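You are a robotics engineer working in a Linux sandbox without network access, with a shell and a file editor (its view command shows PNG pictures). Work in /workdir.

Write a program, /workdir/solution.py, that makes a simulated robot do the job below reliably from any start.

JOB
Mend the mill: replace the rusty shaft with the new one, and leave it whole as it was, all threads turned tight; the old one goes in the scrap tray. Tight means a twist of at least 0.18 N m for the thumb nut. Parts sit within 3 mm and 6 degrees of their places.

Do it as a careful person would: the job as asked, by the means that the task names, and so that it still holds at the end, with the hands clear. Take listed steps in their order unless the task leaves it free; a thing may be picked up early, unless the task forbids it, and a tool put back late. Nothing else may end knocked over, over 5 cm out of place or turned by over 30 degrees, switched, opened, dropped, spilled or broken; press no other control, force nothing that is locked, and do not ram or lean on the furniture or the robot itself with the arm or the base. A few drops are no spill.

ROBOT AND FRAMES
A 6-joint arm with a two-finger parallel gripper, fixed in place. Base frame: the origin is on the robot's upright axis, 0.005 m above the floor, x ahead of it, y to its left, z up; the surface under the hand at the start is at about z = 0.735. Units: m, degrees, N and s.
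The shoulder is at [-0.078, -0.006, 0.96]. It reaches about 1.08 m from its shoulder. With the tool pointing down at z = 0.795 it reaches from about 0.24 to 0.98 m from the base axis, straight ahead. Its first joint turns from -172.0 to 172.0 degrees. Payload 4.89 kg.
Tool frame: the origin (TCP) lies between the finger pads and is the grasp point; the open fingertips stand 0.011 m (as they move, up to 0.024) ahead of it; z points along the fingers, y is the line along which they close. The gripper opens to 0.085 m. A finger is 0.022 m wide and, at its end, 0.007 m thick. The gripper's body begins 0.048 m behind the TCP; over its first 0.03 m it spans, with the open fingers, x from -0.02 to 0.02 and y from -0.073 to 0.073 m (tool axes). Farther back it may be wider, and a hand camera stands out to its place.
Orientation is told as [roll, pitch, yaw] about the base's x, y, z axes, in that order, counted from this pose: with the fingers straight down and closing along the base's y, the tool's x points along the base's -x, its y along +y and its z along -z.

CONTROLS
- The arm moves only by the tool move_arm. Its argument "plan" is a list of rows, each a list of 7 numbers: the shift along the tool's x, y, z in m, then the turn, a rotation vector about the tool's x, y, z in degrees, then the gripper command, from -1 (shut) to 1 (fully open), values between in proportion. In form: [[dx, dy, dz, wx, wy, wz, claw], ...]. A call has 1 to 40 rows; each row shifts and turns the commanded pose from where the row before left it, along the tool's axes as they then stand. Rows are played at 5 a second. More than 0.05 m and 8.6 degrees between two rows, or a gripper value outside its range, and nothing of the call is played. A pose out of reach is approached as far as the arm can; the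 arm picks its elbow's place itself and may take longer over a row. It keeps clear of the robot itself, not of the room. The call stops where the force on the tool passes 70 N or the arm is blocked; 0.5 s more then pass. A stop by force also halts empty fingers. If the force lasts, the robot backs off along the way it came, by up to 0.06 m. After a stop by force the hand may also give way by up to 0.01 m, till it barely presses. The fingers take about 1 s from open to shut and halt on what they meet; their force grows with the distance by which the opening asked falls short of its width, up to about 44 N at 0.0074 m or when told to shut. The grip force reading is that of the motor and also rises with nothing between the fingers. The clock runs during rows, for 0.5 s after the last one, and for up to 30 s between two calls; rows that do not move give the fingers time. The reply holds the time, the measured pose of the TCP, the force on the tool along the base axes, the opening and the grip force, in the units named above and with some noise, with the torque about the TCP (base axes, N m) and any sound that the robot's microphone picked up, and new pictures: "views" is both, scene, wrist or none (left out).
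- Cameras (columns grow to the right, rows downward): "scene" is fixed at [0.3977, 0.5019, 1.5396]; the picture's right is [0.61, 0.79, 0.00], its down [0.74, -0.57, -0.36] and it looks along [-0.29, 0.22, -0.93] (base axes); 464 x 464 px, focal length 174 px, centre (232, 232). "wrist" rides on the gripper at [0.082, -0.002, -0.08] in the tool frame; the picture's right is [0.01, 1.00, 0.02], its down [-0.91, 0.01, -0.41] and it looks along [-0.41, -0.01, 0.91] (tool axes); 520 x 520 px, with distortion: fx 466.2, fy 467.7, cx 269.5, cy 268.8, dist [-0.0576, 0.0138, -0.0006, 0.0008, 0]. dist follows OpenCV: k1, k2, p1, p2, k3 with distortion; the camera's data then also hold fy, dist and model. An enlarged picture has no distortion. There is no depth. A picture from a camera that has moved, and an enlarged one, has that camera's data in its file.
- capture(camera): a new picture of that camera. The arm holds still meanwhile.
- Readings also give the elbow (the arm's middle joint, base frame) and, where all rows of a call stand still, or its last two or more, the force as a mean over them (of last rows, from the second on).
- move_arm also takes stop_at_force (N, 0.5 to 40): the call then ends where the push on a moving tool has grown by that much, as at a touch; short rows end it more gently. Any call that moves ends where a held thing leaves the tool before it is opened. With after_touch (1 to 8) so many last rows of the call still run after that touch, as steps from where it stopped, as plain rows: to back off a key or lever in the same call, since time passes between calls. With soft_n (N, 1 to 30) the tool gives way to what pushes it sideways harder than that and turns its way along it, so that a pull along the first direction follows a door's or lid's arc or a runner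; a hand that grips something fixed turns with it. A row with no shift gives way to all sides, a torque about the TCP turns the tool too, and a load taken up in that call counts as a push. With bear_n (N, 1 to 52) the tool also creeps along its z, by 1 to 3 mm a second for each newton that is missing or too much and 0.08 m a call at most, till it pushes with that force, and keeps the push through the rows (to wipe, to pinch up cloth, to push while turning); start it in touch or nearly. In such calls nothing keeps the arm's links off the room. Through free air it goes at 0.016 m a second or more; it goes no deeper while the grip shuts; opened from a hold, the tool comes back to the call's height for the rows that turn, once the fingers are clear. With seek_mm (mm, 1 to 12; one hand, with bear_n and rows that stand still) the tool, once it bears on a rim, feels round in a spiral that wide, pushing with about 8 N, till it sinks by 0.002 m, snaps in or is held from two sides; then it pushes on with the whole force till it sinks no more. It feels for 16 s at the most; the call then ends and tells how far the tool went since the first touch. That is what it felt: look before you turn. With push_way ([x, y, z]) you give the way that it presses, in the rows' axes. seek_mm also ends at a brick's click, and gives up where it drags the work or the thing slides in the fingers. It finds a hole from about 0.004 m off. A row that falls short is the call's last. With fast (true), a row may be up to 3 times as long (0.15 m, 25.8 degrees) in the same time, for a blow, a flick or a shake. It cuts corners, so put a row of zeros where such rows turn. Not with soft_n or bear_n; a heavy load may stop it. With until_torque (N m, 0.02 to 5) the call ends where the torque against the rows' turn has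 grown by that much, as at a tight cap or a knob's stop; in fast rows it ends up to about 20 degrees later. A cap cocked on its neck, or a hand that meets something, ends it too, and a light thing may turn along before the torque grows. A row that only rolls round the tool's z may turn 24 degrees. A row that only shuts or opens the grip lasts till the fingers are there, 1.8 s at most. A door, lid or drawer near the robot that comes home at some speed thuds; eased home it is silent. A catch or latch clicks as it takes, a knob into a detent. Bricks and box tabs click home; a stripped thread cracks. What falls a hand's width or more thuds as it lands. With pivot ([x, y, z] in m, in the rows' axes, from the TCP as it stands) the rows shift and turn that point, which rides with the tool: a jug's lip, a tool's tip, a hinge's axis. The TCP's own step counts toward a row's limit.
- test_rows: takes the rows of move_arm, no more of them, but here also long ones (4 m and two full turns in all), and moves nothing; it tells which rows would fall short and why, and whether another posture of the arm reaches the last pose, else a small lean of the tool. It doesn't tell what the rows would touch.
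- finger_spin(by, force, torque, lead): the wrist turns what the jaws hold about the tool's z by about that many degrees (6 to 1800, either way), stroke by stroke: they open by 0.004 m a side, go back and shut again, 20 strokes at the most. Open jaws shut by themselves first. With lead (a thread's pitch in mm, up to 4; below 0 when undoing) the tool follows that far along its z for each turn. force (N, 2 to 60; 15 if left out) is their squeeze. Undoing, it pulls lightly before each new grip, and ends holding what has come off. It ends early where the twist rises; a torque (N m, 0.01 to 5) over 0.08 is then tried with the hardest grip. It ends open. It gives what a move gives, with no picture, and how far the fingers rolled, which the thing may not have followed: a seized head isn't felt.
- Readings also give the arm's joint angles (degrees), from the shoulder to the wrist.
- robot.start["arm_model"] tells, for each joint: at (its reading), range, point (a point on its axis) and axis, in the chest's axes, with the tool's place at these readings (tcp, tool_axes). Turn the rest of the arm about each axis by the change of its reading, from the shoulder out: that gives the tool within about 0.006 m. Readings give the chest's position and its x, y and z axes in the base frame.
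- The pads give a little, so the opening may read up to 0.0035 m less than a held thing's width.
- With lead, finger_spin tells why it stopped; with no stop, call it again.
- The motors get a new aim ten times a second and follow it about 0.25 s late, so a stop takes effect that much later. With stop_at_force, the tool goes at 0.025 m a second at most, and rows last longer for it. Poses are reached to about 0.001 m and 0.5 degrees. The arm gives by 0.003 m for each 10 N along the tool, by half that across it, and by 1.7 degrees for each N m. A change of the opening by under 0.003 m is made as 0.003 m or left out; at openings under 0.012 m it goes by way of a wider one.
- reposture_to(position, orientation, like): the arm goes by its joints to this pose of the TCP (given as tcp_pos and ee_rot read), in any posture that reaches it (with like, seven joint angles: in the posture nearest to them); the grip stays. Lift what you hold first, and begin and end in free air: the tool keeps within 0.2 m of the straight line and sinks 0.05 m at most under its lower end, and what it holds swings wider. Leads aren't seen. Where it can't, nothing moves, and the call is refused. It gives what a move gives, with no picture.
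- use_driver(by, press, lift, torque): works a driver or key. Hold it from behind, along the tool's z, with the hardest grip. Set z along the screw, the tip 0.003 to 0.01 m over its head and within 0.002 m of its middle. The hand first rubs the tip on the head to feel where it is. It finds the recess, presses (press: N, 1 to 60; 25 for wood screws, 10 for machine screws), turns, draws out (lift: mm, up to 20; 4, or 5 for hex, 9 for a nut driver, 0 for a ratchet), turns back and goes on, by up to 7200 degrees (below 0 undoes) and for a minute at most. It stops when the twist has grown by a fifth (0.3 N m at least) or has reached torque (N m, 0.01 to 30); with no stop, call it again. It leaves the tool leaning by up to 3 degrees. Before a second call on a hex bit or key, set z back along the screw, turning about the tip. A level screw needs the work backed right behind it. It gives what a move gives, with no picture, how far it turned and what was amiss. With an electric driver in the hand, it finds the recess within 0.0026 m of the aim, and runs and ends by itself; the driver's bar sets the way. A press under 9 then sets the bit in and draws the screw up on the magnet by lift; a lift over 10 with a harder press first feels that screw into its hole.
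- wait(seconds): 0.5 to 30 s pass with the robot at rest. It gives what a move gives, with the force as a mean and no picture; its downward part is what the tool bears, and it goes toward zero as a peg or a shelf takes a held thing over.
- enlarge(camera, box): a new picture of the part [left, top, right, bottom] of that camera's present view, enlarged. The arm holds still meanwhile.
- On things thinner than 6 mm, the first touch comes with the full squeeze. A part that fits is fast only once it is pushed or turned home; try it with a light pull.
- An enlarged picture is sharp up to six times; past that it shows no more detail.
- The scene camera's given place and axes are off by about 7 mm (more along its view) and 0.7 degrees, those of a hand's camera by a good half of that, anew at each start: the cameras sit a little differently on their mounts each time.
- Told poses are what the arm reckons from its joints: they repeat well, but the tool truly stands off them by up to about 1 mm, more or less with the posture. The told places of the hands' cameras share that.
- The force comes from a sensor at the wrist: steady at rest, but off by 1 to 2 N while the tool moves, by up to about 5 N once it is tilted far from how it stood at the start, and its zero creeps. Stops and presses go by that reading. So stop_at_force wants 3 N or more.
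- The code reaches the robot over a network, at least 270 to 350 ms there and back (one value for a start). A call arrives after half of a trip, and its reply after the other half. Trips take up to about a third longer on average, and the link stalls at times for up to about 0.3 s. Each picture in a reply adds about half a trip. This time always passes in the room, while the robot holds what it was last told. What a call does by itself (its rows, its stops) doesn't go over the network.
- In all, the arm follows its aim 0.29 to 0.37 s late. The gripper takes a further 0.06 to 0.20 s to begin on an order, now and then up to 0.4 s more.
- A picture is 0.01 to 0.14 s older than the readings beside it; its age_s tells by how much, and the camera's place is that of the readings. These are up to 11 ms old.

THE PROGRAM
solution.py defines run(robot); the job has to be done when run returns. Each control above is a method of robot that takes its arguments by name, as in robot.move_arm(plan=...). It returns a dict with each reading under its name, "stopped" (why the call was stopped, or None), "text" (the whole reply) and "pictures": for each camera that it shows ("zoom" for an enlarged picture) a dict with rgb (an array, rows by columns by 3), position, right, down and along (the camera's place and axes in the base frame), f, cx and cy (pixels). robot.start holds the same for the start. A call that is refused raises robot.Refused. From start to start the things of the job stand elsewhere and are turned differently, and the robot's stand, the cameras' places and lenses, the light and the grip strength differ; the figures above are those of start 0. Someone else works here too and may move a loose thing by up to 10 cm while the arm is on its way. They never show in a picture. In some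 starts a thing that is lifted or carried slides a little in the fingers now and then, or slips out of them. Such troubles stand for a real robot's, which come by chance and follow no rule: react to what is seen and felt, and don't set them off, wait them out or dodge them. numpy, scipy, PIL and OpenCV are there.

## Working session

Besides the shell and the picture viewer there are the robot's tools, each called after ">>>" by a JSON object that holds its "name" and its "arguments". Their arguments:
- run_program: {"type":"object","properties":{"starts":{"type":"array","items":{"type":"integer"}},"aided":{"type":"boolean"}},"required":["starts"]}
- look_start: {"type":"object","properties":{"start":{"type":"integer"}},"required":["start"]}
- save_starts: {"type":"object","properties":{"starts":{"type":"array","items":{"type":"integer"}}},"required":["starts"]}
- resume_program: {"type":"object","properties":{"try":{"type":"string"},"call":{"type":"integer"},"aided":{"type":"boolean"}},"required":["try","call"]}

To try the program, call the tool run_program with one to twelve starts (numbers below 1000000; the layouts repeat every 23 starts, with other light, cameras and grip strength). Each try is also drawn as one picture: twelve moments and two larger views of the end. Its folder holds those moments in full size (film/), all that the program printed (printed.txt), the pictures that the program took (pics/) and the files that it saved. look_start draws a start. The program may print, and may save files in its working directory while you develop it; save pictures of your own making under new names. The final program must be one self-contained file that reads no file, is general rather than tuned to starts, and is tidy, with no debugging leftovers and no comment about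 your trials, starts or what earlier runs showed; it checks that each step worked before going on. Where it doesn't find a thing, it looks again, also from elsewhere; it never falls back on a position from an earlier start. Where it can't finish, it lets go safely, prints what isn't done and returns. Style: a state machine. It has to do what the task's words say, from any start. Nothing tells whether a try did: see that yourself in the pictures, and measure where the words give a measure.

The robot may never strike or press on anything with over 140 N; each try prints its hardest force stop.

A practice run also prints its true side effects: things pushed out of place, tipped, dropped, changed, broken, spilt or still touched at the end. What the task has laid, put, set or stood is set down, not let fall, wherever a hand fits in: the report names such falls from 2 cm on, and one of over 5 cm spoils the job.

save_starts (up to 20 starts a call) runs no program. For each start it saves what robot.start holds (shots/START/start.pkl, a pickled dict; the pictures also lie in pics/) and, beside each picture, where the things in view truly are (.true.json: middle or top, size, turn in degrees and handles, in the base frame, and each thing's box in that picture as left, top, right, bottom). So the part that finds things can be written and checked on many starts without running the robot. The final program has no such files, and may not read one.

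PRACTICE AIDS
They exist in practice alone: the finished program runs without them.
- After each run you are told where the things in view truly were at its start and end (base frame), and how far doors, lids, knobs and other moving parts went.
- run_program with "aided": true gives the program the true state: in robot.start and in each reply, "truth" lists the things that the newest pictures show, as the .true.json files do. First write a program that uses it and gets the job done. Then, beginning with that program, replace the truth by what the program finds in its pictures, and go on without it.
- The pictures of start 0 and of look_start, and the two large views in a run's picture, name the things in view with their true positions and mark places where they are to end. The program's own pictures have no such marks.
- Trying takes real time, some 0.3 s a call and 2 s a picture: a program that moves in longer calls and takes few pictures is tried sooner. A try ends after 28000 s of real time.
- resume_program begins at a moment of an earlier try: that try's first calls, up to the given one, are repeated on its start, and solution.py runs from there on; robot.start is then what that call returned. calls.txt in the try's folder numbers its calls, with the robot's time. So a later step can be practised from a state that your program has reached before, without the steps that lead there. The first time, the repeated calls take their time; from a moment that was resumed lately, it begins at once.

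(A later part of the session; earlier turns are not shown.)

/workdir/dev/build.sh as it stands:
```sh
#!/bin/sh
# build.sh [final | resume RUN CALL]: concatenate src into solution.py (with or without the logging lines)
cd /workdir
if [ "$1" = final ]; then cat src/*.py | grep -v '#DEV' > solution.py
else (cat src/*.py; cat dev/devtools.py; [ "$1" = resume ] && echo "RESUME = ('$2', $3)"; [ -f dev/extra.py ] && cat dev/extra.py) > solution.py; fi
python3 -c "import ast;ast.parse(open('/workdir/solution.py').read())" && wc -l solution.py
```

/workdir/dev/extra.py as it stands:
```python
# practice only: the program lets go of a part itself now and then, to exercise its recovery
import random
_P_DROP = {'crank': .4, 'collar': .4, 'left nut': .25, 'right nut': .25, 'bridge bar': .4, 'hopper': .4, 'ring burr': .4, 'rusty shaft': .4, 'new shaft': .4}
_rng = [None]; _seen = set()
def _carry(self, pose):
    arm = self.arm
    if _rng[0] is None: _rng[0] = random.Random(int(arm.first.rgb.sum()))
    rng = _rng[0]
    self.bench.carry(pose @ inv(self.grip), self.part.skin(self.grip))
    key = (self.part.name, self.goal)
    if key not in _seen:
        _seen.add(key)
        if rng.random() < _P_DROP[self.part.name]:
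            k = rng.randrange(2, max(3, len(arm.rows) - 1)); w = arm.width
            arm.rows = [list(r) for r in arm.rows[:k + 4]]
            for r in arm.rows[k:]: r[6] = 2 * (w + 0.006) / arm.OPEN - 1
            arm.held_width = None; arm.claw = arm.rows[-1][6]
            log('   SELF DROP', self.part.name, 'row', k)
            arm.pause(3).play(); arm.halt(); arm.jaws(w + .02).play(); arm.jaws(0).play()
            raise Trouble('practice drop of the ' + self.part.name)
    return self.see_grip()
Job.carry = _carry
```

```bash
cd /workdir && cat src/70_bench.py
```

```text
# ------------------------------------------------------------------------------------- bench

class Place(Enum):
    MILL = auto()      # in its seat
    TABLE = auto()     # upright on the table
    TRAY = auto()
    ASTRAY = auto()    # at rest in any other way
    HAND = auto()
    UNKNOWN = auto()


LOOSE = (Place.TABLE, Place.TRAY, Place.ASTRAY)
LEVEL = (0.003, 0.003, 0.0001, 0, 0, 4)    # how far a thing may be from a guess (m, degrees)
ANYHOW = (0.003, 0.003, 0.003, 6, 6, 4)
CLEARANCE = 0.018                          # how far the hand and its load pass over things (m)


class Thing:
    """A loose thing, with where it was last seen and, for a part, its seat."""

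    def __init__(self, name, kind, size, pose, place, seat=None):
        self.name, self.kind, self.size = name, kind, size
        self.pose, self.place, self.seat = pose, place, seat

    @property
    def rests(self):
        return [UPRIGHT, *self.kind.rests]

    def body(self, pose=None):
        return self.kind.shape, scaled(self.pose if pose is None else pose, self.size)

    def skin(self, pose=None):
        shape, pose = self.body(pose)
        return apply(pose, shape.skin)

    def middle(self, pose=None):
        shape, pose = self.body(pose)
        return apply(pose, shape.middle)

    def resting(self, rotation, spot):
        """The pose with this rotation whose middle is over the spot and whose underside is on it."""
        return at(rotation, spot - np.append(self.middle(rotation)[:2], self.skin(rotation)[:, 2].min()))

    def ways_to_lie(self, rest):
        """The rotations that the thing can have in one of its rests."""
        period = (self.kind.period or 360) if 20 < tilt(turn(*rest)) < 160 else self.kind.period
        step = 15 if self.kind.shape.radius < 45 else 6
        return [turn(z=yaw) @ turn(*rest) for yaw in range(0, max(period, 1), step)]

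    def same_way_round(self, pose):
        """Of the poses that look just like this one, the one least turned from the last."""
        twist = heading((inv(pose) @ self.pose)[:, 0])
        return pose @ turn(z=twist - (wrap(twist, self.kind.period) if self.kind.period else 0))

    def over_seat(self, pose):
        off = inv(self.seat) @ pose
        return np.hypot(*off[:2, 3]) < 0.005 and tilt(off) < 12

    def misfit(self, pose):
        """How far a pose is off the seat, where 1 is the most that will do."""
        off = inv(self.seat) @ pose
        twist = abs(wrap(heading(off[:, 0]), self.kind.period)) if self.kind.period else 0
        return max(np.linalg.norm(off[:3, 3]) / 0.0024, max(tilt(off), twist) / 4.5)


def gap_to(points, bodies):
    """Each point's distance from the nearest body."""
    return np.min([np.ones(len(points))] + [
        shape.distance(apply(inv(pose), points)) * np.linalg.norm(pose[:3, 0])
        for shape, pose in bodies], axis=0)


class Bench:
    """The mill and the things about it: where they are, and how the hand gets round them."""
    CELL = 0.005

    def __init__(self, arm, mill, size):
        self.arm, self.mill, self.size, self.table = arm, mill, size, mill[2, 3]
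        seats = [mill @ at(seat, seat[:3, 3] * size) for _, _, seat in STACK]
        self.parts = [Thing(name, kind, size, seat, Place.MILL, seat)
                      for (name, kind, _), seat in zip(STACK, seats)]
        self.new_shaft = Thing("new shaft", NEW_SHAFT_KIND, size, mill, Place.UNKNOWN, seats[0])
        self.tray = Thing("scrap tray", Kind(TRAY), MM, mill, Place.UNKNOWN)
        self.block = Thing("wooden block", Kind(BLOCK), size, mill, Place.UNKNOWN)
        self.things = [*self.parts, self.new_shaft, self.tray, self.block]

    def bodies(self, but=None, places=(Place.MILL, *LOOSE)):
        frame = [(FRAME, scaled(self.mill, self.size))] if Place.MILL in places else []
        return frame + [thing.body() for thing in self.things
                        if thing is not but and thing.place in places]

    def on_table(self, point):
        return np.array([point[0], point[1], self.table])

    # getting about

    def can_go_down(self, tool):
        """Whether the arm can bring the hand straight down to a pose."""
        rise = max(0.03, self.table + 0.2 - tool[2, 3])
        return self.arm.reaches(tool) and self.arm.reaches(shift(z=rise) @ tool)

    def strain(self, tool, width, bodies):
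        """How awkward and cramped a pose of the hand is; infinite where it can't be taken."""
        points = apply(tool, hand_points(width))
        if points[:, 2].min() < self.table or not self.can_go_down(tool):
            return np.inf
        room = gap_to(np.vstack([points + rise * MM * UP for rise in range(0, 50, 8)]), bodies).min()
        if room < 0.001:
            return np.inf
        return abs(self.arm.polar(tool)[2]) / 90 + 4 * max(0.0, 1 - room / 0.02) ** 2

    def pushes(self, part):
        """Yields ways to push a part into the open: the cost and the tool's first and last pose."""
        bodies, skin, points = self.bodies(part), part.skin(), hand_points(0.0)
        for angle in range(0, 360, 10):
            way = 0.09 * turn(z=angle)[:3, 0]
            rear = ((part.middle() - skin) @ way).max() / (way @ way) + 0.2
            gaps = gap_to(np.vstack([skin + share * way for share in (0.2, 0.5, 0.8)]), bodies)
            for yaw, lean in itertools.product(range(0, 360, 90), (0, 30, -30)):
                tool = at(down(angle + yaw, lean), part.middle() - rear * way) @ shift(z=-finger_reach(0))
                tool = shift(z=skin[:, 2].min() + 0.002 - apply(tool, points)[:, 2].min()) @ tool
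                cramp = max(self.strain(shift(*share * way) @ tool, 0, bodies) for share in (0, 0.5, 1))
                yield cramp + rear + 30 * np.exp(-gaps / 0.01).mean(), tool, shift(*way) @ tool

    def pillars(self):
        """Upright cylinders (x, y, radius, top) round all solids; wide round what may be moved."""
        rows = []
        for places, margin in (((Place.MILL,), 0.03), (LOOSE, 0.11)):
            for shape, pose in self.bodies(places=places):
                for skin in (apply(pose, solid.skin()) for solid in shape.solids):
                    middle = skin[:, :2].mean(axis=0)
                    radius = np.linalg.norm(skin[:, :2] - middle, axis=1).max()
                    rows.append([*middle, radius + margin, skin[:, 2].max() + CLEARANCE])
        return np.array(rows)

    def carrying_heights(self, poses, load):
        """The least height for each tool pose at which hand and load pass over what is near."""
        x, y, radius, top = self.pillars().T
        heights = []
        for pose in poses:
            points = apply(pose, np.vstack([hand_points(self.arm.width), load]))
            near = np.hypot(points[:, :1] - x, points[:, 1:2] - y) < radius
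            floor = np.maximum((near * top).max(axis=1), self.table + 0.05)
            heights.append(pose[2, 3] + (floor - points[:, 2]).max())
        return np.array(heights)

    def carry(self, goal, load):
        """Queues a low, gentle way to above a pose; load is the held points in the tool frame."""
        arm, poses = self.arm, self.arm.arc(goal, 0.025)
        heights = ndimage.maximum_filter1d(self.carrying_heights(poses, load), 3)
        heights = np.minimum(np.maximum.accumulate(heights), np.maximum.accumulate(heights[::-1])[::-1])
        poses = [arm.within_reach(shift(z=z - pose[2, 3]) @ pose) for pose, z in zip(poses, heights)]
        arm.line(poses[0], 0.03).pause(1)
        for pose in poses[1:]:
            arm.line(pose, 0.03)
        return arm.pause(1)

    def aloft(self, pose):
        """The tool pose, raised if need be till the hand is above everything."""
        ceiling = self.pillars()[:, 3].max()
        return shift(z=max(0.0, ceiling - apply(pose, hand_points(0.02))[:, 2].min())) @ pose

    def travel(self, goal, jaws):
        """Queues the empty hand's way up, across and down to a pose, with an opening."""
        arm = self.arm
        poses = [arm.within_reach(self.aloft(pose)) for pose in arm.arc(goal)]
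        arm.line(poses[0], 0.03).pause(1)
        for pose in poses[1:]:
            arm.line(pose, 0.048)
        return arm.jaws(jaws).line(goal, 0.03)

    def view(self, target, distance, swing=0.0, lean=0.0):
        """Looks at a point with the empty hand, from swing degrees off the arm's own direction."""
        arm = self.arm
        options = itertools.product(range(-48, 49, 12), (1, 0.6, 0))
        for extra, share in sorted(options, key=lambda option: abs(option[0]) - 45 * option[1]):
            yaw = arm.bearing(target) + share * swing
            pose = self.aloft(arm.viewpoint(target, distance, yaw, lean + extra))
            if arm.reaches(pose):
                break
        return self.travel(pose, jaws=arm.OPEN).glance()

    # finding things

    def refine(self, thing, pose, views, spread=LEVEL, about=None, blur=(3, 2, 1.5, 1, 1)):
        """The thing's pose fitted to the views; spread is along and round the axes of about."""
        about = shift(*thing.middle(pose)) if about is None else about
        start = inv(about) @ pose
        x, _ = fit(views, lambda x, _: [thing.body(about @ nudge(x) @ start)], spread,
                   self.bodies(thing), blur)
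        return about @ nudge(x) @ start

    def belief(self, thing, pose, views):
        return odds(views, *thing.body(pose), self.bodies(thing))[0]

    def best_of(self, thing, poses, views, radius=0.016, spread=LEVEL, plane=np.eye(4)):
        """The poses near those given that suit the views best, with their odds, the best first."""
        shifted = best_shifts(views, thing.kind.shape, [thing.body(pose)[1] for pose in poses],
                              self.bodies(thing), radius, 4, plane)
        starts = [scaled(pose, 1 / thing.size) for pose in shifted]
        found = [self.refine(thing, pose, views, spread, at(plane, thing.middle(pose))) for pose in starts]
        return best_first((self.belief(thing, pose, views), pose) for pose in found)

    def matching_patches(self, thing, rest, views, radius):
        """Poses on the table at which the thing's footprint best covers something unknown."""
        bodies, ways, matches = self.bodies(thing), thing.ways_to_lie(rest), []
        grid = level_grid(self.on_table(thing.middle()), radius, 0.004)
        height = min(0.018, 0.4 * np.ptp(thing.skin(turn(*rest))[:, 2]))
        level, _ = tint_map(views, unlike_table, grid + height * UP, bodies)
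        level *= gap_to(grid.reshape(-1, 3) + 0.007 * UP, bodies).reshape(level.shape) > 0.002
        patch = level_grid(np.zeros(3), 0.088, 0.004)
        for way in ways:
            shape, pose = thing.body(thing.resting(way, 0.002 * UP))
            foot = shape.hides(apply(inv(pose), patch.reshape(-1, 3)), apply(inv(pose), 5 * UP))
            foot = ndimage.binary_fill_holes(foot.reshape(patch.shape[:2]))
            rim = ndimage.binary_dilation(foot, iterations=4) & ~ndimage.binary_dilation(foot)
            matches.append(cv2.filter2D(level, -1, foot / foot.sum() - 1.2 * rim / rim.sum()))
        matches = np.stack(matches, axis=2)
        best = matches.max(axis=2)
        peaks = (best == ndimage.maximum_filter(best, 9)) & (best > 0)
        peaks = best_first(zip(best[peaks], grid[peaks], matches[peaks]))[:25]
        return [thing.resting(ways[way], spot) for rank, (_, spot, match) in enumerate(peaks)
                for way in np.argsort(-match)[:None if rank < 5 else 3]]

    def search_table(self, thing, views, radius):
        """The thing's likeliest pose in each of its rests, on the table round its last place."""
        found, bodies = [], self.bodies(thing)
        for rest in thing.rests:
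            poses = self.matching_patches(thing, rest, views, radius)
            found += [(score, pose) for score, pose in self.best_of(thing, poses, views, 0.03)
                      if np.median(gap_to(thing.skin(pose), bodies)) > 0.004][:1]
            found and log("   search", thing.name, rest, round(found[-1][0]), found[-1][1][:3, 3])  #DEV
            if found and found[-1][0] > 150:
                break
        return best_first(found)

    def search_on(self, thing, views, frame, spots, rests):
        """The thing's likeliest pose in each of the rests, on spots that are given in a frame."""
        found = []
        for rest in rests:
            poses = [thing.resting(way, spot) for spot in apply(frame, list(spots))
                     for way in thing.ways_to_lie(rest)]
            poses = [pose for pose in poses if np.median(gap_to(thing.skin(pose), self.bodies()[:1]))]
            found += self.best_of(thing, poses, views, 0.016, ANYHOW)[:1]
        log("   on", thing.name, [(round(score), apply(inv(frame), pose[:3, 3]).round().tolist(), round(tilt(pose))) for score, pose in found])  #DEV
        return found

    def search_mill(self, part):
        """Yields the part's likeliest poses over its seat, and then on each of the mill's ledges."""
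        views = [self.view(self.mill[:3, 3] + 0.1 * UP, 0.28, swing, 10) for swing in (80, 0, -80)]
        over = [shift(z=z * self.size) @ part.seat for z in np.arange(0, part.kind.entry + 1, 1.5)]
        if part.kind is CRANK_KIND:
            over = [at(way, pose[:3, 3]) for pose in over[::3] for way in part.ways_to_lie(UPRIGHT)]
        yield self.best_of(part, over, views, 0.004, ANYHOW)[:1]
        ledges = [(other.skin()[:, 2].max() - self.table) / self.size
                  for other in self.parts[1:4] if other.place is Place.MILL]
        for z in [*ledges[::-1], PLATE.high[2], FOOT.high[2]]:
            spots = list(itertools.product(range(-70, 71, 28), range(-58, 59, 29), [z]))
            yield self.search_on(part, views, scaled(self.mill, self.size), spots, part.rests)

    def search_tray(self, shaft):
        """The shaft's likeliest poses in the tray and on its rim."""
        views = self.look_closely(self.tray, self.tray.pose)
        spots = list(itertools.product(range(-90, 91, 30), range(-60, 61, 30), [3]))
        return self.search_on(shaft, views, self.tray.body()[1], spots, [(0, y, 0) for y in (97.5, 74, 120)])

    def find_block(self, views):
        """Scans the table for the block by its edges, as it has the table's own colour."""
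        block, bodies = self.block, self.bodies(self.block)
        spots = level_grid(self.mill[:3, 3], 0.3, 0.06).reshape(-1, 3)
        spots = spots[gap_to(spots, bodies) > 0.005]
        ways = [turn(z=yaw) @ turn(x=tip) for tip in (0, 90) for yaw in range(0, 90 + tip, 10)]
        poses = []
        for view in views[-2:]:
            seen = [block.body(block.resting(way, spot))[1]
                    for spot in spots[view.sees(spots, bodies)] for way in ways]
            poses += [scaled(pose, 1 / block.size) for pose in best_shifts([view], BLOCK, seen, [], 0.03, 30)]
        for score, pose in self.best_of(block, poses, views, 0.01)[:1]:
            log("   block", round(score), pose[:3, 3], round(tilt(pose)))  #DEV
            if score > 100:
                block.pose, block.place = pose, Place.TABLE

    def find_tray(self, views, radius):
        """Fits the tray, whose size is not known, to the darkest patch; tells whether it is there."""
        tray, found = self.tray, []
        bodies = self.bodies(tray)
        centre = self.on_table(tray.middle()) + 0.017 * UP
        for spot in itertools.islice(blobs(views, dark, 0.12, centre, radius, bodies), 1):
            grid = level_grid(spot, 0.13, 0.004)
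            level = ndimage.uniform_filter(tint_map(views, dark, grid, bodies)[0], 3)
            patches, _ = ndimage.label(ndimage.binary_opening(level > level.max() / 2, iterations=5))
            cells = grid[patches == patches[len(grid) // 2, len(grid) // 2]]
            middle, sides, yaw = cv2.minAreaRect(cells[:, :2].astype(np.float32))
            start = shift(*middle, self.table) @ turn(z=yaw + 90 * (sides[1] > sides[0]))
            for stretch in itertools.product((-0.06, 0.06), (-0.08, 0.04), (-0.12, 0.02)):
                x, _ = fit(views, lambda x, _: [(TRAY, scaled(start @ nudge(x), MM * (1 + x[6:])))],
                           [0.01, 0.01, 0, 0, 0, 6, 0.06, 0.06, 0.08], bodies, (5, 4, 3, 2, 1.5),
                           np.append(np.zeros(6), stretch))
                pose, size = start @ nudge(x), MM * (1 + x[6:])
                found.append((odds(views, TRAY, scaled(pose, size), bodies)[0], pose, size))
        score, pose, size = max(found, key=lambda item: item[0], default=(0, None, None))
        log("   tray", round(score), None if pose is None else (pose[:3, 3], heading(pose[:, 0]), size * 1000))  #DEV
        if score > 30:
            tray.pose, tray.size, tray.place = pose, size, Place.TABLE
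        return score > 30

    def follow_tray(self, views):
        """Finds the tray again, near where it was; tells whether it is there."""
        tray = self.tray
        poses = [tray.pose @ shift(*offset) @ turn(z=yaw) for yaw in range(-12, 13, 4)
                 for offset in level_grid(np.zeros(3), 0.1, 0.05).reshape(-1, 3)]
        score, pose = self.best_of(tray, poses, views, 0.027)[0]
        log("   tray still there", round(score), (pose - tray.pose)[:3, 3] * 1000); show(views, [tray.body(pose)], "tray")  #DEV
        if score > 40:
            tray.pose = pose
        return score > 40

    def search_views(self, centre):
        """Yields growing lists of views of the table: of a spot, and then of all around it."""
        centre, views = self.on_table(centre), []
        around = turn(z=self.arm.bearing(centre))
        for offset, swings in (((0, 0), (-40, 40)), ((-0.16, 0), (0,)), ((0, -0.2), (0, 60)),
                               ((0, 0.2), (0, -60)), ((0.16, 0), (-70, 70)), ((-0.16, -0.25), (0,)),
                               ((-0.16, 0.25), (0,))):
            target = centre + apply(around, [*offset, 0.02])
            views = views + [self.view(target, 0.42, swing) for swing in swings]
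            yield views

    def look_closely(self, thing, pose):
        """Two near views of a thing, from sides where nothing hides it."""
        arm, middle, bodies = self.arm, thing.middle(pose), self.bodies(thing)

        def shown(swing):
            eye = (arm.viewpoint(middle, 0.3, arm.bearing(middle) + swing, 10) @ arm.first.told)[:3, 3]
            points = thing.skin(pose)[::5]
            return np.mean(~np.any([shape.hides(apply(inv(place), points), apply(inv(place), eye))
                                    for shape, place in bodies], axis=0)) - abs(swing) / 400

        return [self.view(middle, 0.3, max((side * swing for swing in (30, 55, 80)), key=shown), 10)
                for side in (-1, 1)]

    def looks_dark(self, thing, pose, views):
        points = (thing.skin(pose) * 0.7 + thing.middle(pose) * 0.3)[None]
        return max(np.median(sample(dark(view), view.project(points))) for view in views) > 0.3

    def examine(self, thing, pose, views):
        """The odds that near views show the thing at about that pose, and how it lies."""
        middle = thing.middle(pose)
        spot = np.append(middle[:2], thing.skin(pose)[:, 2].min())
        floor = self.table + 0.003 * self.over_tray([middle])
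        if spot[2] < floor + 0.008:
            pose, spot[2] = shift(z=floor - spot[2]) @ pose, floor
        score, pose = self.best_of(thing, [pose], views, 0.01)[0]
        others = [thing.resting(way, spot) for rest in thing.rests for way in thing.ways_to_lie(rest)]
        doubts = [(others, LEVEL), ([pose], ANYHOW), (others, ANYHOW)]
        for poses, spread in doubts[:1 if thing.place is Place.TABLE else None]:
            better, other = self.best_of(thing, poses, views, 0.01, spread)[0]
            if better > score + 8 + 0.15 * abs(score):
                score, pose = better, other
        log("   confirm", thing.name, round(score), pose[:3, 3], round(tilt(pose)), "dark", self.looks_dark(thing, pose, views)); truth(_JOB[0], thing, pose); show(views, [thing.body(pose)], "confirm", self.bodies(thing))  #DEV
        if thing.kind.dark not in (None, self.looks_dark(thing, pose, views)):
            score /= 3
        return score, pose

    def note(self, thing, pose):
        standing = tilt(pose) < 5 and pose[2, 3] < self.table + 0.002
        thing.pose, thing.place = thing.same_way_round(pose), Place.TABLE if standing else Place.ASTRAY

    def confirm(self, thing, views=None):
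        """Looks closely at where a thing was; if it is there, notes how it lies."""
        score, pose = self.examine(thing, thing.pose, views or self.look_closely(thing, thing.pose))
        if score > thing.kind.sure:
            self.note(thing, pose)
        return score > thing.kind.sure

    def leads(self, thing):
        """Yields lists of poses that a lost thing may have, with their odds, from near to far."""
        if apart(thing.pose, self.tray.pose) < 0.25 and thing.kind is RUSTY_SHAFT_KIND:
            yield self.search_tray(thing)
        for views in self.search_views(thing.middle()):
            yield self.search_table(thing, views, min(0.45, 0.08 + 0.06 * len(views)))
            if len(views) == 2 and apart(thing.pose, self.mill) < 0.25:
                yield from self.search_mill(thing)

    def hunt(self, thing):
        """Follows up the leads to a thing until one leaves no doubt, or else takes the best."""
        thing.place, tried, seen = Place.UNKNOWN, [], []
        for score, pose in (lead for leads in self.leads(thing) for lead in best_first(leads)):
            middle = thing.middle(pose)
            if (score > thing.kind.sure / 4 and self.arm.polar(pose)[1] < 1.05
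                    and all(np.linalg.norm(middle - old) > 0.012 for old in tried)):
                tried.append(middle)
                seen.append(self.examine(thing, pose, self.look_closely(thing, pose)))
                if seen[-1][0] > thing.kind.sure:
                    break
        for score, pose in best_first(seen)[:1]:
            if score > 0.4 * thing.kind.sure:
                self.note(thing, pose)
        return thing.place is not Place.UNKNOWN

    def hunt_tray(self):
        return any(self.find_tray(views, min(0.65, 0.28 + 0.06 * len(views)))
                   for views in self.search_views(self.tray.middle()))

    def sits_right(self, part, views):
        """Whether the views show a part in its seat."""
        heights = np.arange(0, part.kind.catch + 1, 1.5) * self.size
        spread = (0.0005, 0.0005, 0.002, 2, 2, 3)
        home = self.refine(part, part.seat, views, spread)
        score, pose = self.best_of(part, [shift(z=z) @ part.seat for z in heights], views, 0.002, spread)[0]
        if score < self.belief(part, home, views) + 10:
            score, pose = self.belief(part, home, views), home
        log("   sits", part.name, round(score), round(part.misfit(pose), 2), (inv(part.seat) @ pose)[:3, 3] * 1000, rotvec(inv(part.seat) @ pose)); truth(_JOB[0], part, part.seat)  #DEV
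        return score > 10 and part.misfit(pose) < 1

    def over_tray(self, points):
        return np.all(np.abs(apply(inv(self.tray.body()[1]), points)[:, :2]) < TRAY.high[:2])

    def in_tray(self, thing):
        return self.over_tray(thing.skin()) and thing.skin()[:, 2].max() < self.table + 0.05

    def bare(self, views, bodies, unseen):
        """A grid on the table round the mill, and each point's distance from what isn't bare table.

        unseen tells whether places that none of the views shows count as taken.
        """
        grid = level_grid(self.mill[:3, 3], 0.36, self.CELL)
        level, count = tint_map(views, unlike_table, grid + 0.008 * UP, bodies)
        taken = (ndimage.gaussian_filter(level, 1.2) > 0.55) | (unseen & (count == 0))
        return grid, self.CELL * ndimage.distance_transform_edt(np.pad(~taken, 1))[1:-1, 1:-1]
```

```bash
cd /workdir && cat src/60_arm.py src/30_models.py
```

```text
# --------------------------------------------------------------------------------------- arm

class Trouble(Exception):
    """A step did not work as it should."""


class OutOfReach(Trouble):
    """The arm fell short of a pose."""


class Arm:
    """Moves the hand through poses in the base frame and takes pictures with its camera.

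    The methods line, roll, jaws and pause queue rows; play sends them.
    """
    OPEN = 0.085
    UPPER_ARM, FOREARM, WRIST_OFFSET, WRIST, HAND = 0.425, 0.392, 0.134, 0.1, 0.242

    def __init__(self, robot):
        self.robot, self.reply = robot, robot.start
        self.aim, self.claw, self.rows = self.pose, 2 * min(self.width / self.OPEN, 1) - 1, []
        self.shoulder = np.add(robot.start["chest position"], robot.start["arm_model"]["point"][0])
        self.mount = np.eye(4)
        self.first = View(robot.start["pictures"]["wrist"], self.pose, self.width, self.mount)
        self.held_width = None

    @property
    def pose(self):
        return tool_pose(self.reply)

    @property
    def width(self):
        return self.reply["gripper_width"]

    @property
    def wrist(self):
        return self.reply["joint angles"][-1]

    def polar(self, pose):
        """A tool pose's bearing and distance from the first joint, and its yaw off that bearing."""
        out = pose[:2, 3] - self.shoulder[:2]
        bearing = heading(out)
        return bearing, np.hypot(*out), wrap(heading(pose[:, 1]) - 80 - bearing) - 10

    def bearing(self, point):
        return heading(np.subtract(point[:2], self.shoulder[:2]))

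    def posture(self, pose):
        """For a tool pose, how far the upper arm leans forward, and how much the arm is stretched."""
        wrist = apply(pose, [0, 0, -self.HAND]) - self.shoulder
        aside = np.degrees(np.arcsin(min(1.0, self.WRIST_OFFSET / np.hypot(*wrist[:2]))))
        out = turn(z=heading(wrist) - aside)[:3, 0]
        link = np.array([-pose[2, 2], pose[:3, 2] @ out])
        end = np.array([wrist @ out, wrist[2]]) - self.WRIST * link / np.linalg.norm(link)
        span = np.linalg.norm(end)
        cosine = (self.UPPER_ARM ** 2 + span ** 2 - self.FOREARM ** 2) / (2 * self.UPPER_ARM * span)
        lean = np.degrees(np.arctan2(*end) - np.arccos(min(1.0, cosine)))
        return lean, span / (self.UPPER_ARM + self.FOREARM)

    def reaches(self, pose):
        lean, stretch = self.posture(pose)
        return lean > -10 and stretch < 0.985 and abs(self.polar(pose)[2]) < 165 and pose[2, 2] < -0.4

    def within_reach(self, pose):
        """The pose, moved out if the upper arm would meet the robot's body, or in if it is too far."""
        step = shift(*apply(turn(z=self.polar(pose)[0]), [0.005, 0, 0]))
        for _ in range(40):
            lean, stretch = self.posture(pose)
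            if lean > -11 and stretch < 0.99:
                break
            pose = (step if stretch < 0.99 else inv(step)) @ pose
        return pose

    def row(self, pose):
        """Queues one row to a pose. The robot reads rows to 0.1 mm and 0.01 degrees."""
        move = inv(self.aim) @ pose
        step = [*np.round(move[:3, 3], 4), *np.round(rotvec(move), 2)]
        self.rows.append([*step, self.claw])
        self.aim = self.aim @ nudge(step)

    def line(self, pose, step=0.04):
        start, move = self.aim, inv(self.aim) @ pose
        count = int(max(np.linalg.norm(move[:3, 3]) / step, np.linalg.norm(rotvec(move)) / 8.4)) + 1
        for share in np.arange(1, count + 1) / count:
            self.row(between(start, pose, share))
        return self

    def rise(self, height, step=0.04):
        return self.line(shift(z=height) @ self.aim, step)

    def roll(self, angle, advance=0.0):
        start, count = self.aim, int(abs(angle) / 23.9) + 1
        for share in np.arange(1, count + 1) / count:
            self.row(start @ shift(z=share * advance) @ turn(z=share * angle))
        return self

    def jaws(self, width):
        self.claw = 2 * width / self.OPEN - 1
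        return self.pause(1)

    def pause(self, count=2):
        self.rows += [[0, 0, 0, 0, 0, 0, self.claw]] * count
        return self

    def arc(self, goal, step=0.035):
        """Poses from the present one to the goal that swing round the first joint."""
        def frame(bearing, distance, yaw, z):
            return shift(*self.shoulder[:2], z) @ turn(z=bearing) @ shift(distance) @ turn(z=yaw)

        a, b = (np.array([*self.polar(pose), pose[2, 3]]) for pose in (self.aim, goal))
        leans = inv(frame(*a)) @ self.aim, inv(frame(*b)) @ goal
        swing, out, yaw, _ = b - a
        length = np.hypot(np.radians(swing) * max(a[1], b[1]), out)
        angle = np.hypot(swing + yaw, np.linalg.norm(rotvec(inv(leans[0]) @ leans[1])))
        return [frame(*(a + share * (b - a))) @ between(*leans, share)
                for share in np.linspace(0, 1, int(max(length / step, angle / 8)) + 2)]

    def play(self, views="none", **options):
        """Plays the queued rows. Tells whether one of the stops in options ended them."""
        rows, self.rows = np.array(self.rows, float).tolist(), []
        for first in range(0, len(rows), 40):
            last = first + 40 >= len(rows)
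            self.reply = self.robot.move_arm(plan=rows[first:first + 40], **options,
                                             views=views if last else "none")
            stopped = self.reply["stopped"] or ""
            short = "out of reach" in self.reply["text"]
            if stopped or short: "as much as" in stopped or log("   stop:", stopped[:90] or "OUT OF REACH", self.reply["tcp_pos"], self.reply["wrist_force"])  #DEV
            if "as much as" in stopped:
                self.aim = at(self.aim, [*self.aim[:2, 3], self.pose[2, 3]])
            elif stopped or short:
                self.aim = self.pose
            if self.held_width and ("left the tool" in stopped or self.width < self.held_width / 4):
                self.held_width = None
                raise Trouble("the part left the fingers")
            if stopped and not options:
                raise Trouble(stopped)
            if stopped:
                return True
            if short:
                raise OutOfReach("a pose is out of reach")
        return False

    def halt(self):
        """Forgets the queued rows."""
        self.rows, self.aim = [], self.pose

    def spin(self, angle, pitch, torque):
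        """Turns what is between the jaws; tells whether the torque was reached."""
        self.reply = self.robot.finger_spin(by=angle, lead=pitch, force=30, torque=torque)
        self.aim = self.pose
        log("   spin", self.reply["fingers rolled"], (self.reply["stopped"] or "")[:60], self.reply["time_s"])  #DEV
        return "torque asked for" in (self.reply["stopped"] or "")

    def trim(self):
        """In free air, takes out what the hand stands off its aim."""
        for _ in range(2):
            goal, off = self.aim, inv(self.pose) @ self.aim
            if np.abs(off[:3, 3]).max() < 0.0008 and np.abs(rotvec(off)).max() < 0.5:
                return
            log("   trim", off[:3, 3] * 1000, rotvec(off))  #DEV
            self.aim = self.pose
            self.line(goal).pause().play()

    def lower(self, z, force=4.0, step=0.002):
        """Feels straight down towards a height; tells whether the hand met something."""
        return self.rise(z - self.aim[2, 3], step).play(stop_at_force=force)

    def viewpoint(self, target, distance, yaw, lean):
        """The tool pose that has the target in the middle of the picture."""
        pose = down(yaw, lean)
        return at(pose, target - apply(pose @ self.first.told, [0, 0, distance]))

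    def look(self):
        """Plays the queued rows, comes to rest and takes a picture."""
        self.pause().play(views="wrist")
        pictures = self.reply["pictures"] or self.robot.capture(camera="wrist")["pictures"]
        return View(pictures["wrist"], self.pose, self.width, self.mount)

    def glance(self):
        """Like look, but content with as far as the arm gets."""
        try:
            return self.look()
        except OutOfReach:
            return self.look()

    def zoom(self, point, radius):
        """An enlarged picture of the surroundings of a point."""
        local = apply(inv(self.pose @ self.mount @ self.first.told), point)
        half = int(np.clip(self.first.focal[0] * radius / local[2], 44, 200))
        middle = self.first.centre + self.first.focal * local[:2] / local[2]
        u, v = middle.clip(half, self.first.size - half).astype(int).tolist()
        reply = self.robot.enlarge(camera="wrist", box=[u - half, v - half, u + half, v + half])
        return View(reply["pictures"]["zoom"], self.pose, self.width, self.mount)


# ------------------------------------------------------------------------------------ models
# Each part has its origin on its axis at its foot. The frame has its origin on the table, its x
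# along the bridge bar and its y towards the back.

POST_X = 55.45
POST = [(0, 73.5), (4.3, 73.5), (4.3, 132.6), (2.65, 133.6), (2.65, 160.6), (2, 161.4), (0, 161.4)]
FOOT = Box(83, 69, 0, 11, outline=False)
PLATE = Box(69.9, 56.3, 60.8, 73.6)

FRAME = Shape(
    FOOT, Box(62, 52, 10, 60.8, outline=False), Box(6, 10, 28, 40, y=-62, outline=False), PLATE,
    Lathe([(32.2, 73.5), (32.2, 79.6), (28, 79.6), (26.8, 78.4), (26.8, 73.5)], [1, 2, 3]),
    Lathe(POST, [5], -POST_X), Lathe(POST, [5], POST_X), marks=[circle_samples(4.2, 73.6)])
SQUARE_END = Shape(Box(4.14, 4.14, 102, 116.8), marks=[rectangle_samples(3.0, 3.0, 118.4)])
SHAFT = Shape(
    Lathe([(0, 0), (2.7, 0), (2.7, 12.5), (0, 12.5)], [1]),
    Lathe([(0, 12.5), (18.3, 12.5), (18.3, 15), (7.7, 35.6), (0, 35.6)], [1, 3]),
    Lathe([(0, 35.6), (5.76, 35.6), (5.76, 101.8), (0, 101.8)], [2]),
    Lathe([(0, 101.6), (5.0, 101.6), (5.0, 116.6), (3.6, 118.2), (0, 118.2)], [3]))
RING = Shape(Lathe([(20, 0), (26.15, 0), (26.15, 22.2), (20.25, 23.15), (16.5, 9.5)], range(5)))
HOPPER = Shape(Lathe(
    [(27.3, 0), (29.7, 0), (29.7, 11.7), (44.65, 35.2), (44.65, 46.8), (42.35, 46.7), (42.5, 35.5),
     (27, 11.7), (20.2, 8.5), (27.3, 8)], range(1, 9)))
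BAR = Shape(Box(67.85, 11.6, 0.2, 8.5), marks=[
    circle_samples(6.4, 8.5), circle_samples(3.55, 8.5, -POST_X), circle_samples(3.55, 8.5, POST_X)])
NUT = Shape(Lathe([(3, 0), (5.5, 0), (5.5, 4.9), (12.2, 4.9), (12.2, 13.7), (3.15, 13.8)], [1, 3, 4, 5]))
COLLAR = Shape(Lathe([(6.45, 0.7), (10.5, 0.3), (10.5, 19), (6.45, 18.6)], range(4)))
CRANK = Shape(
    Box(10.55, 10.55, 0.2, 12.4), Box(35.3, 6.3, 5.8, 11.6, x=45.3),
    Lathe([(0, 11.6), (7, 11.6), (11.3, 21.8), (11.3, 31.8), (8.8, 42.2), (0, 42.2)], [4], 73.2),
    marks=[rectangle_samples(4.3, 4.3, 12.5)])
TRAY = Shape(
    Box(80, 54, 0, 3, outline=False),
    *[Box(1.5, 54, 0, 34, x=x, outline=False) for x in (-78.5, 78.5)],
    *[Box(80, 1.5, 0, 34, y=y, outline=False) for y in (-52.5, 52.5)],
    marks=[rectangle_samples(80, 54, 0), rectangle_samples(83, 57, 35)])
BLOCK = Shape(Box(34, 34, 0, 29.5))
FINGER = Shape(
    Box(11, 3.3, -38, 0, y=3.7, outline=False), Box(10, 5, -38, -6, y=11, outline=False),
    Box(15, 16, -58, -30, y=20, outline=False), Box(20, 25, -90, -50, y=15, outline=False),
    marks=[line_samples((-11, 0.4, -8), (-11, 0.4, -30)), line_samples((7, 0.15, 0), (-7, 0.15, 0)),
           line_samples((11, 1.5, 0), (11, 6, 0)), line_samples((11, 7, -2), (11, 7, -26))])


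class Grasp(NamedTuple):
    """A hold on a part, in the part's frame (mm and degrees)."""
    point: tuple        # what lies between the pads
    width: float
    gap: float          # the opening on the way there
    yaw: float = 0.0
    lean: float = 0.0
    depth: float = 0.0  # how far the point lies behind the fingertips
    tip: float = 0.0    # how far the part is tipped when it is put down from this hold
    slide: float = 0.0  # how much of the way there runs along the fingers, not straight down
    roll: float = 0.0   # 90 for a hold by the top and bottom faces

    def tool(self, size):
        """The tool's pose in the part's frame."""
        back = finger_reach(self.width * size) - self.depth * MM
        fingers = down(self.yaw, self.lean) @ turn(z=self.roll) @ shift(z=-back)
        return shift(*np.multiply(self.point, size)) @ fingers


class Kind(NamedTuple):
    """What is known about a sort of thing."""
    shape: Shape
    grasps: tuple = ()    # holds that suit the mill, the best first
    righting: tuple = ()  # holds for turning it back when it has fallen over
    rests: tuple = ()     # rotation vectors of the ways it may lie, other than upright
    period: int = 0       # the least turn about its axis that leaves it the same; 0 if it is round
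    entry: float = 0.0    # how far over its seat it first meets another part (mm)
    catch: float = 0.0    # and where it last can catch on one
    sure: float = 50.0    # the odds from two near views that leave no doubt of it
    dark: bool = None     # whether it is dark, where its outline alone could be another part's

    @property
    def holds(self):
        return [*self.grasps, *self.righting]


def grasps(point, width, gap, yaws=(0,), leans=(0,), depth=0.0, tip=0.0, **more):
    return [Grasp(point, width, gap, yaw, lean, depth, tip if lean > 0 else -tip, **more)
            for yaw in yaws for lean in leans]


FRONT = (90, 70, 110)
ASLANT, ACROSS = (40, -50, 45, -45), (90, -90)
UPRIGHT, ON_SIDE, UPSIDE_DOWN = (0, 0, 0), (0, 90, 0), (0, 180, 0)

RUSTY_SHAFT_KIND = Kind(
    SHAFT, grasps((0, 0, 60), 11.5, 28, FRONT, (60, 52), 5, tip=97.5),
    [hold for z, gap in ((55, 28), (72, 21), (92, 21)) for hold in
     grasps((0, 0, z), 11.5, gap, leans=(97, -97, 75, -75, 120, -120), depth=5, tip=97.5)],
    [(0, 97.5, 0)], entry=12, catch=12)
NEW_SHAFT_KIND = RUSTY_SHAFT_KIND._replace(
    grasps=grasps((0, 0, 94), 11.5, 28, (90,), (25, 12, 0, 38), 12)
    + grasps((0, 0, 94), 11.5, 28, (90,), (55,), 12, tip=97.5) + RUSTY_SHAFT_KIND.grasps)
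RING_KIND = Kind(
    RING, grasps((0, 0, 21), 51.8, 66, (90, 80, 100), (35,), 8),
    grasps((0, 0, 15), 51.8, 66, leans=(0, *ASLANT), depth=6)
    + grasps((0, 0, 11), 51.8, 66, leans=ACROSS, depth=8, tip=90),
    [ON_SIDE], entry=14, catch=4.5, sure=115)
HOPPER_KIND = Kind(
    HOPPER, grasps((0, -42.4, 38.2), 4.3, 11.5, (0, 180)),
    grasps((0, -43, 40), 4.3, 16, leans=(20, -20), slide=25)
    + grasps((0, -43, 41.5), 4.3, 16, leans=(33, -33), slide=25)
    + grasps((0, 0, 4), 59.4, 72, leans=(67, -67), depth=6, tip=66.7)
    + grasps((0, 0, 1), 59.4, 72, leans=(128, -138), depth=3, tip=85),
    [(0, 66.7, 0), UPSIDE_DOWN, (0, 30, 0)], entry=10, catch=7.5, sure=200)
BAR_KIND = Kind(
    BAR, grasps((0, 0, 1.8), 23.2, 38, (0, 180)),
    [hold for x in (-28, 28, -45, 45, -60, 60) for hold in grasps((x, 0, 1.8), 23.2, 32, (0, 180))]
    + grasps((0, 0, 4.3), 8.3, 17, ACROSS, ACROSS, -2, tip=48, roll=90),
    [(90, 0, 0)], period=180, entry=44, catch=25, sure=130)
NUT_KIND = Kind(
    NUT, grasps((0, 0, 3.8), 24.4, 35, FRONT),
    grasps((0, 0, 10.5), 24.4, 35, leans=(20, -20, *ASLANT), depth=2.5)
    + grasps((0, 0, 9), 24.4, 35, leans=ACROSS, depth=6, tip=90)
    + grasps((0, 0, 0.5), 24.4, 35, leans=(130,), depth=6.2, tip=90)
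    + grasps((0, 0, 1.7), 24.4, 35, leans=(-140,), depth=5.4, tip=90),
    [ON_SIDE, UPSIDE_DOWN, (0, 36, 0)], entry=17, catch=16, sure=110, dark=False)
COLLAR_KIND = Kind(
    COLLAR, grasps((0, 0, 5), 20.9, 34, FRONT),
    grasps((0, 0, 11.5), 20.9, 32, leans=(20, -20, *ASLANT), depth=1.5)
    + grasps((0, 0, 9.5), 20.9, 32, leans=ACROSS, depth=7, tip=90)
    + [hold for y in (0, 7, -7) for hold in grasps((0, y, 9.5), 18.7, 29, (0,), ACROSS, 5, 90, roll=90)],
    [ON_SIDE], entry=35, catch=18, sure=95, dark=True)
CRANK_KIND = Kind(
    CRANK, grasps((0, 0, 2.8), 21.6, 36, (0, 180)),
    grasps((73.2, 0, 28), 22.6, 34, (90, -90), (0, *ASLANT), 2)
    + grasps((73.2, 0, 27), 22.6, 34, (90, -90), ACROSS, 6, tip=90),
    [(90, 0, 0), (-90, 0, 0), (0, -158.5, 0)], period=360, entry=15.5, catch=15, sure=110)
HUB_PRESSES = grasps((0, 0, 12.4), 12.5, 12.5, (0, 180))
ON_SHAFT = (BAR_KIND, COLLAR_KIND, CRANK_KIND)

# The parts from the bottom up, with their seats in the frame. The crank sags on the shaft.
STACK = (
    ("rusty shaft", RUSTY_SHAFT_KIND, shift(z=61.8)),
    ("ring burr", RING_KIND, shift(z=74.1)),
    ("hopper", HOPPER_KIND, shift(z=89.55)),
    ("bridge bar", BAR_KIND, shift(z=136.2)),
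    ("left nut", NUT_KIND, shift(-POST_X, z=145.1)),
    ("right nut", NUT_KIND, shift(POST_X, z=145.1)),
    ("collar", COLLAR_KIND, shift(z=145.1)),
    ("crank", CRANK_KIND, shift(z=164.7) @ turn(y=2.8)),
)


def whole_mill(pose):
    """The bodies of the assembled mill."""
    return [(FRAME, pose)] + [(kind.shape, pose @ seat) for _, kind, seat in STACK]


def hand_points(width):
    """Points all over the hand, its camera and the wrist, in the tool frame."""
    def block(xs, ys, zs):
        return np.array(list(itertools.product(xs, ys, zs)))

    tip, inner = finger_reach(width), width / 2
    finger = np.vstack([block((-half, 0, half), (inner, inner + thick), [tip - back])
                        for back, half, thick in ((0, 0.011, 0.007), (0.012, 0.011, 0.013),
                                                  (0.028, 0.011, 0.018), (0.046, 0.014, 0.031))]
                       + [block(np.linspace(-0.019, 0.019, 5), (0.02, 0.04, 0.058 + inner / 3),
                                (-0.05, -0.06, -0.07))])
    ring = np.radians(np.arange(0, 360, 30))
    body = [np.c_[r * np.cos(ring), r * np.sin(ring), np.full(12, z)]
            for r, z in ((0.04, -0.08), (0.04, -0.11), (0.045, -0.15), (0.06, -0.2), (0.08, -0.25))]
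    camera = block((-0.072, -0.055, 0.05, 0.066, 0.098), (-0.016, 0, 0.016), (-0.07, -0.11))
    return np.vstack([finger, finger * [1, -1, 1], *body, camera])
```

```bash
cd /workdir && rm -f dev/extra.py && cat dev/devtools.py && ls runs | tail -30 && ls runs/027_*47*/ck | head -80 | tr '\n' ' '
```

```text
import pickle, os, time, copy, traceback
np.set_printoptions(precision=2, suppress=True, linewidth=200, formatter={'float_kind': lambda v: ('%.4f' if 0 < abs(v) < 1.3 and _FINE[0] else '%.1f') % v})
_FINE = [False]
_log = [None]
def log(*a):
    if _log[0] is None: _log[0] = open('log.txt', 'w')
    out = []
    for x in a:
        _FINE[0] = isinstance(x, (np.ndarray, tuple)) and len(x) == 3 and (isinstance(x, tuple) or (0.7 < x[2] < 1.3 and 0.3 < np.hypot(x[0], x[1]) < 1.1))
        out.append('%.4g' % x if isinstance(x, float) else str(x))
    _log[0].write(' '.join(out) + '\n'); _log[0].flush()
class Spy:
    def __init__(s, r):
        s.r = r; s.start = r.start; s.Refused = r.Refused; s.calls = 0; s.truth = None; _SPY[0] = s
        s.out = open('replies.pkl', 'wb')
        if RESUME:
            old = load_replies(RESUME[0]); s.start = old[0]; s.calls = RESUME[1]
            for i in range(s.calls + 1): s.keep(i, old[i].get('_call'), old[i])
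        else: s.keep(0, None, r.start)
    def keep(s, i, call, r):
        pics = {k: dict(p, rgb=cv2.imencode('.png', p['rgb'], [cv2.IMWRITE_PNG_COMPRESSION, 1])[1]) for k, p in (r.get('pictures') or {}).items()}
        pickle.dump(dict(r, pictures=pics, _call=call), s.out); s.out.flush()
    def __getattr__(s, n):
        def f(**k):
            r = getattr(s.r, n)(**k); s.calls += 1; s.keep(s.calls, (n, k), r)
            if r.get('pictures'): s.truth = r.get('truth')
            for key in r:
                if 'sound' in key or 'heard' in key: log('   SOUND', key, r[key], 't', r.get('time_s'))
            return r
        return f
_SPY = [None]
def truth(job, part, pose):
    T = job.robot.truth
    if not T: return
    key = {'left nut': 'nut', 'right nut': 'nut'}.get(part.name, part.name)
    sk = part.skin(pose); c = part.middle(pose)
    T = sorted([t for t in T if key in t['name'] and 'centre' in t], key=lambda t: np.linalg.norm(c - t['centre']))
    if not T: log('      T none'); return
    t = T[0]; d = (np.array(t['centre']) - c) * 1000
    log('      T', t['name'], 'true-est(mill axes)', np.round(job.bench.mill[:3, :3].T @ d, 1).tolist(), 'yaw', t['yaw'], round(heading(pose[:, 0]), 1), 'tilt', t['tilt'], round(tilt(pose), 1), t['foot_top_z'])
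def show(views, bodies, tag, others=()):
    os.makedirs('ov', exist_ok=True)
    for i, view in enumerate(views):
        k = 2; im = cv2.resize(view.rgb, None, fx=k, fy=k, interpolation=cv2.INTER_CUBIC); allp = []
        im = cv2.LUT(im, (255 * (np.arange(256) / 255.) ** .75).astype(np.uint8))
        for sh, po in bodies:
            _, px, n = view.outline(sh, po, list(bodies) + list(others)); allp.append(px)
            for p in px: cv2.circle(im, tuple(int(round(v)) for v in ((p + .5) * k - .5) * 8), 14, (0, 255, 255), -1, cv2.LINE_AA, 3)
        if sum(map(len, allp)):
            p = np.vstack(allp) * k; c = (p.min(0) + p.max(0)) / 2; h = min(im.shape[0] / 2, (p.max(0) - p.min(0)).max() / 2 + 70); c = c.clip(h, im.shape[0] - h)
            im = im[int(c[1] - h):int(c[1] + h), int(c[0] - h):int(c[0] + h)]
        cv2.imwrite('ov/%03d_%s%d.jpg' % (_SPY[0].calls, tag, i), im[::-1, ::-1, ::-1])
def load_replies(run):
    out = []
    with open('/workdir/runs/%s/replies.pkl' % run, 'rb') as f:
        while True:
            try: r = pickle.load(f)
            except EOFError: return out
            for p in r['pictures'].values(): p['rgb'] = cv2.imdecode(p['rgb'], 1)
            out.append(r)
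def _mkview(png, d):
    v = View.__new__(View); v.held = []; v.__dict__.update(d); v.rgb = cv2.imdecode(png, 1)
    v.tone = np.log(cv2.GaussianBlur(v.rgb.astype(np.float32), (0, 0), 0.7) + 20); return v
_PNG = {}
class _P(pickle.Pickler):
    def persistent_id(s, o):
        if isinstance(o, Spy): return 'robot'
        if isinstance(o, Enum): return type(o).__name__ + '.' + o.name
        if isinstance(o, (type, Kind, Shape)) or o is _mkview:
            for k, v in globals().items():
                if v is o and getattr(o, '__module__', __name__) == Job.__module__: return k
    def reducer_override(s, o):
        if isinstance(o, View):
            if id(o) not in _PNG: _PNG[id(o)] = (o, cv2.imencode('.png', o.rgb)[1])
            return _mkview, (_PNG[id(o)][1], {k: v for k, v in o.__dict__.items() if k != "held" and np.size(v) < 1000})
        return NotImplemented
class _U(pickle.Unpickler):
    def persistent_load(s, k): return _SPY[0] if k == 'robot' else eval(k)
def checkpoint(job, state):
    if job.arm.rows or state.name in ('CHOOSE',): return
    os.makedirs('ck', exist_ok=True); name = 'ck/%03d.pkl' % job.robot.calls
    if os.path.exists(name): return
    keep = job.arm.reply; job.arm.reply = dict(keep, pictures={})
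    try: _P(open(name, 'wb')).dump((state, job.__dict__))
    except Exception as e: log('checkpoint failed', repr(e))
    job.arm.reply = keep
def load_checkpoint(run, call): return _U(open('/workdir/runs/%s/ck/%03d.pkl' % (run, call), 'rb')).load()
_JOB = [None]
def restore(job, state):
    _JOB[0] = job
    if not RESUME: return state
    state, d = load_checkpoint(*RESUME); fresh = job.arm.__dict__; job.__dict__.update(d)
    for k, v in fresh.items(): job.arm.__dict__.setdefault(k, v)
    return state
RESUME = None
cv2.setNumThreads(1)
def fallen(job):
    r = job.robot.capture(camera='scene'); p = job.part; key = {'left nut': 'nut', 'right nut': 'nut'}.get(p.name, p.name)
    for t in r.get('truth') or []:
        if key in t['name'] and 'centre' in t: log('   FALLEN', t['name'], 'mill frame', np.round(apply(inv(job.bench.mill), t['centre']) * 1000).tolist(), 'tilt', t['tilt'], 'tool', np.round(apply(inv(job.bench.mill), job.arm.pose[:3, 3]) * 1000).tolist())
025_start53
025_start54
025_start56
025_start58
025_start63
025_start65
026_start38
026_start47
026_start49
026_start53
026_start56
026_start63
026_start70
026_start72
026_start75
026_start78
026_start83
026_start87
027_start38
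027_start47
027_start49
027_start53
027_start56
027_start63
027_start72
027_start77
027_start78
027_start80
027_start83
027_start87
000.pkl 010.pkl 013.pkl 016.pkl 021.pkl 024.pkl 027.pkl 030.pkl 032.pkl 036.pkl 039.pkl 042.pkl 047.pkl 050.pkl 062.pkl 065.pkl 070.pkl 074.pkl 091.pkl 094.pkl 099.pkl 102.pkl 105.pkl 110.pkl 113.pkl 116.pkl 119.pkl 121.pkl 128.pkl 131.pkl 134.pkl 139.pkl 142.pkl 145.pkl 148.pkl 150.pkl 154.pkl 157.pkl 160.pkl 165.pkl 167.pkl 170.pkl 173.pkl 179.pkl 181.pkl 184.pkl 187.pkl 190.pkl 192.pkl 198.pkl 
```

```bash
cd /workdir && tail -20 runs/027_start83/log.txt | cut -c1-200; dev/build.sh resume 027_start83 188
```

```text
      T rusty shaft true-est(mill axes) [-0.3, -0.5, -0.3] yaw -50 -50.4 tilt 0 0 [0.806, 0.919]
   grip 62 gain -11 px 1.4 [-0.4096 -0.0933 1.1061] [0.1 -2.0 -0.1] w 0.0112 
      T rusty shaft true-est(mill axes) [0.4, 0.2, -0.6] yaw -50 -50.4 tilt 0 0 [0.823, 0.936]
SCRAP rusty shaft t 601.1 call 177
   SELF DROP rusty shaft row 17
   SOUND heard thud t 607.2
!! TROUBLE Trouble('practice drop of the rusty shaft')
RECOVER rusty shaft t 610.4 call 180
   FALLEN rusty shaft mill frame [233.0, 20.0, 13.0] tilt 97 tool [272.0, -33.0, 132.0]
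CHOOSE rusty shaft t 612.6 call 182
LOCATE rusty shaft t 612.6 call 182
   tray 117 (array([0.6260, 0.3066, 0.7464]), 132.7442415409123, array([1.0433, 0.9636, 1.0095]))
   on rusty shaft [(71, [111.0, -32.0, 26.0], 101), (-32, [119.0, -43.0, 14.0], 70), (-38, [95.0, -27.0, 64.0], 122)]
   confirm rusty shaft 108 [0.5709 0.4212 0.7658] 98 dark False
      T rusty shaft true-est(mill axes) [-0.8, 1.1, 0.6] yaw -87 172.3 tilt 97 97.5 [0.727, 0.79]
GRASP rusty shaft t 667.4 call 188
   plan inf ((0, 0, 60), 11.5, 28, 90, 60, 5, 97.5, 0.0, 0.0) rel yaw 46
!! TROUBLE Hopeless("the hand can't get at the rusty shaft")
GIVE_UP rusty shaft t 667.4 call 188
WITHDRAW rusty shaft t 667.4 call 188
2093 solution.py
```

>>> {"name": "resume_program", "arguments": {"try": "027_start83", "call": 188, "aided": true}}

```text
start 83: the program ran to its end; ended at 1826 s after 302 calls; force stops 0; side effects: mill hopper was dropped, not set down; mill shaft old was dropped, not set down; mill crank was dropped, not set down; mill bridge was dropped, not set down; picture: runs/028_start83/film.png
truly, at the start (base frame, m): new shaft middle [0.593, 0.546, 0.803], turned -161.0 degrees; ring burr middle [0.462, 0.582, 0.828], turned -50.0 degrees; brass hopper middle [0.462, 0.582, 0.854], turned -50.0 degrees; bridge bar middle [0.462, 0.582, 0.881], turned -50.0 degrees; mill crank middle [0.486, 0.553, 0.924], turned -50.0 degrees; thumb nut middle [0.496, 0.541, 0.893], turned -101.0 degrees; scrap tray top [0.624, 0.31, 0.75], turned -46.0 degrees; scrap tray middle [0.624, 0.31, 0.764], turned -46.0 degrees; grounds box middle [0.452, 0.573, 0.779], turned -50.0 degrees; wooden block middle [0.653, 0.449, 0.779], turned -37.0 degrees
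truly, at the end (base frame, m): new shaft middle [0.462, 0.581, 0.862], turned -140.0 degrees; ring burr middle [0.462, 0.581, 0.828], turned -52.0 degrees; brass hopper middle [0.462, 0.581, 0.854], turned 90.0 degrees; bridge bar middle [0.462, 0.581, 0.881], turned -50.0 degrees; spacer collar middle [0.463, 0.581, 0.894], turned -36.0 degrees; mill crank middle [0.486, 0.553, 0.924], turned -50.0 degrees; thumb nut middle [0.428, 0.622, 0.892], turned -149.0 degrees; thumb nut middle [0.496, 0.541, 0.892], turned 169.0 degrees; rusty shaft middle [0.628, 0.292, 0.762], turned -46.0 degrees; scrap tray top [0.631, 0.296, 0.75], turned -48.0 degrees; scrap tray middle [0.631, 0.296, 0.764], turned -48.0 degrees; wooden block middle [0.652, 0.457, 0.779], turned -17.0 degrees
The mill is mended and the rusty shaft lies in the scrap tray.
```

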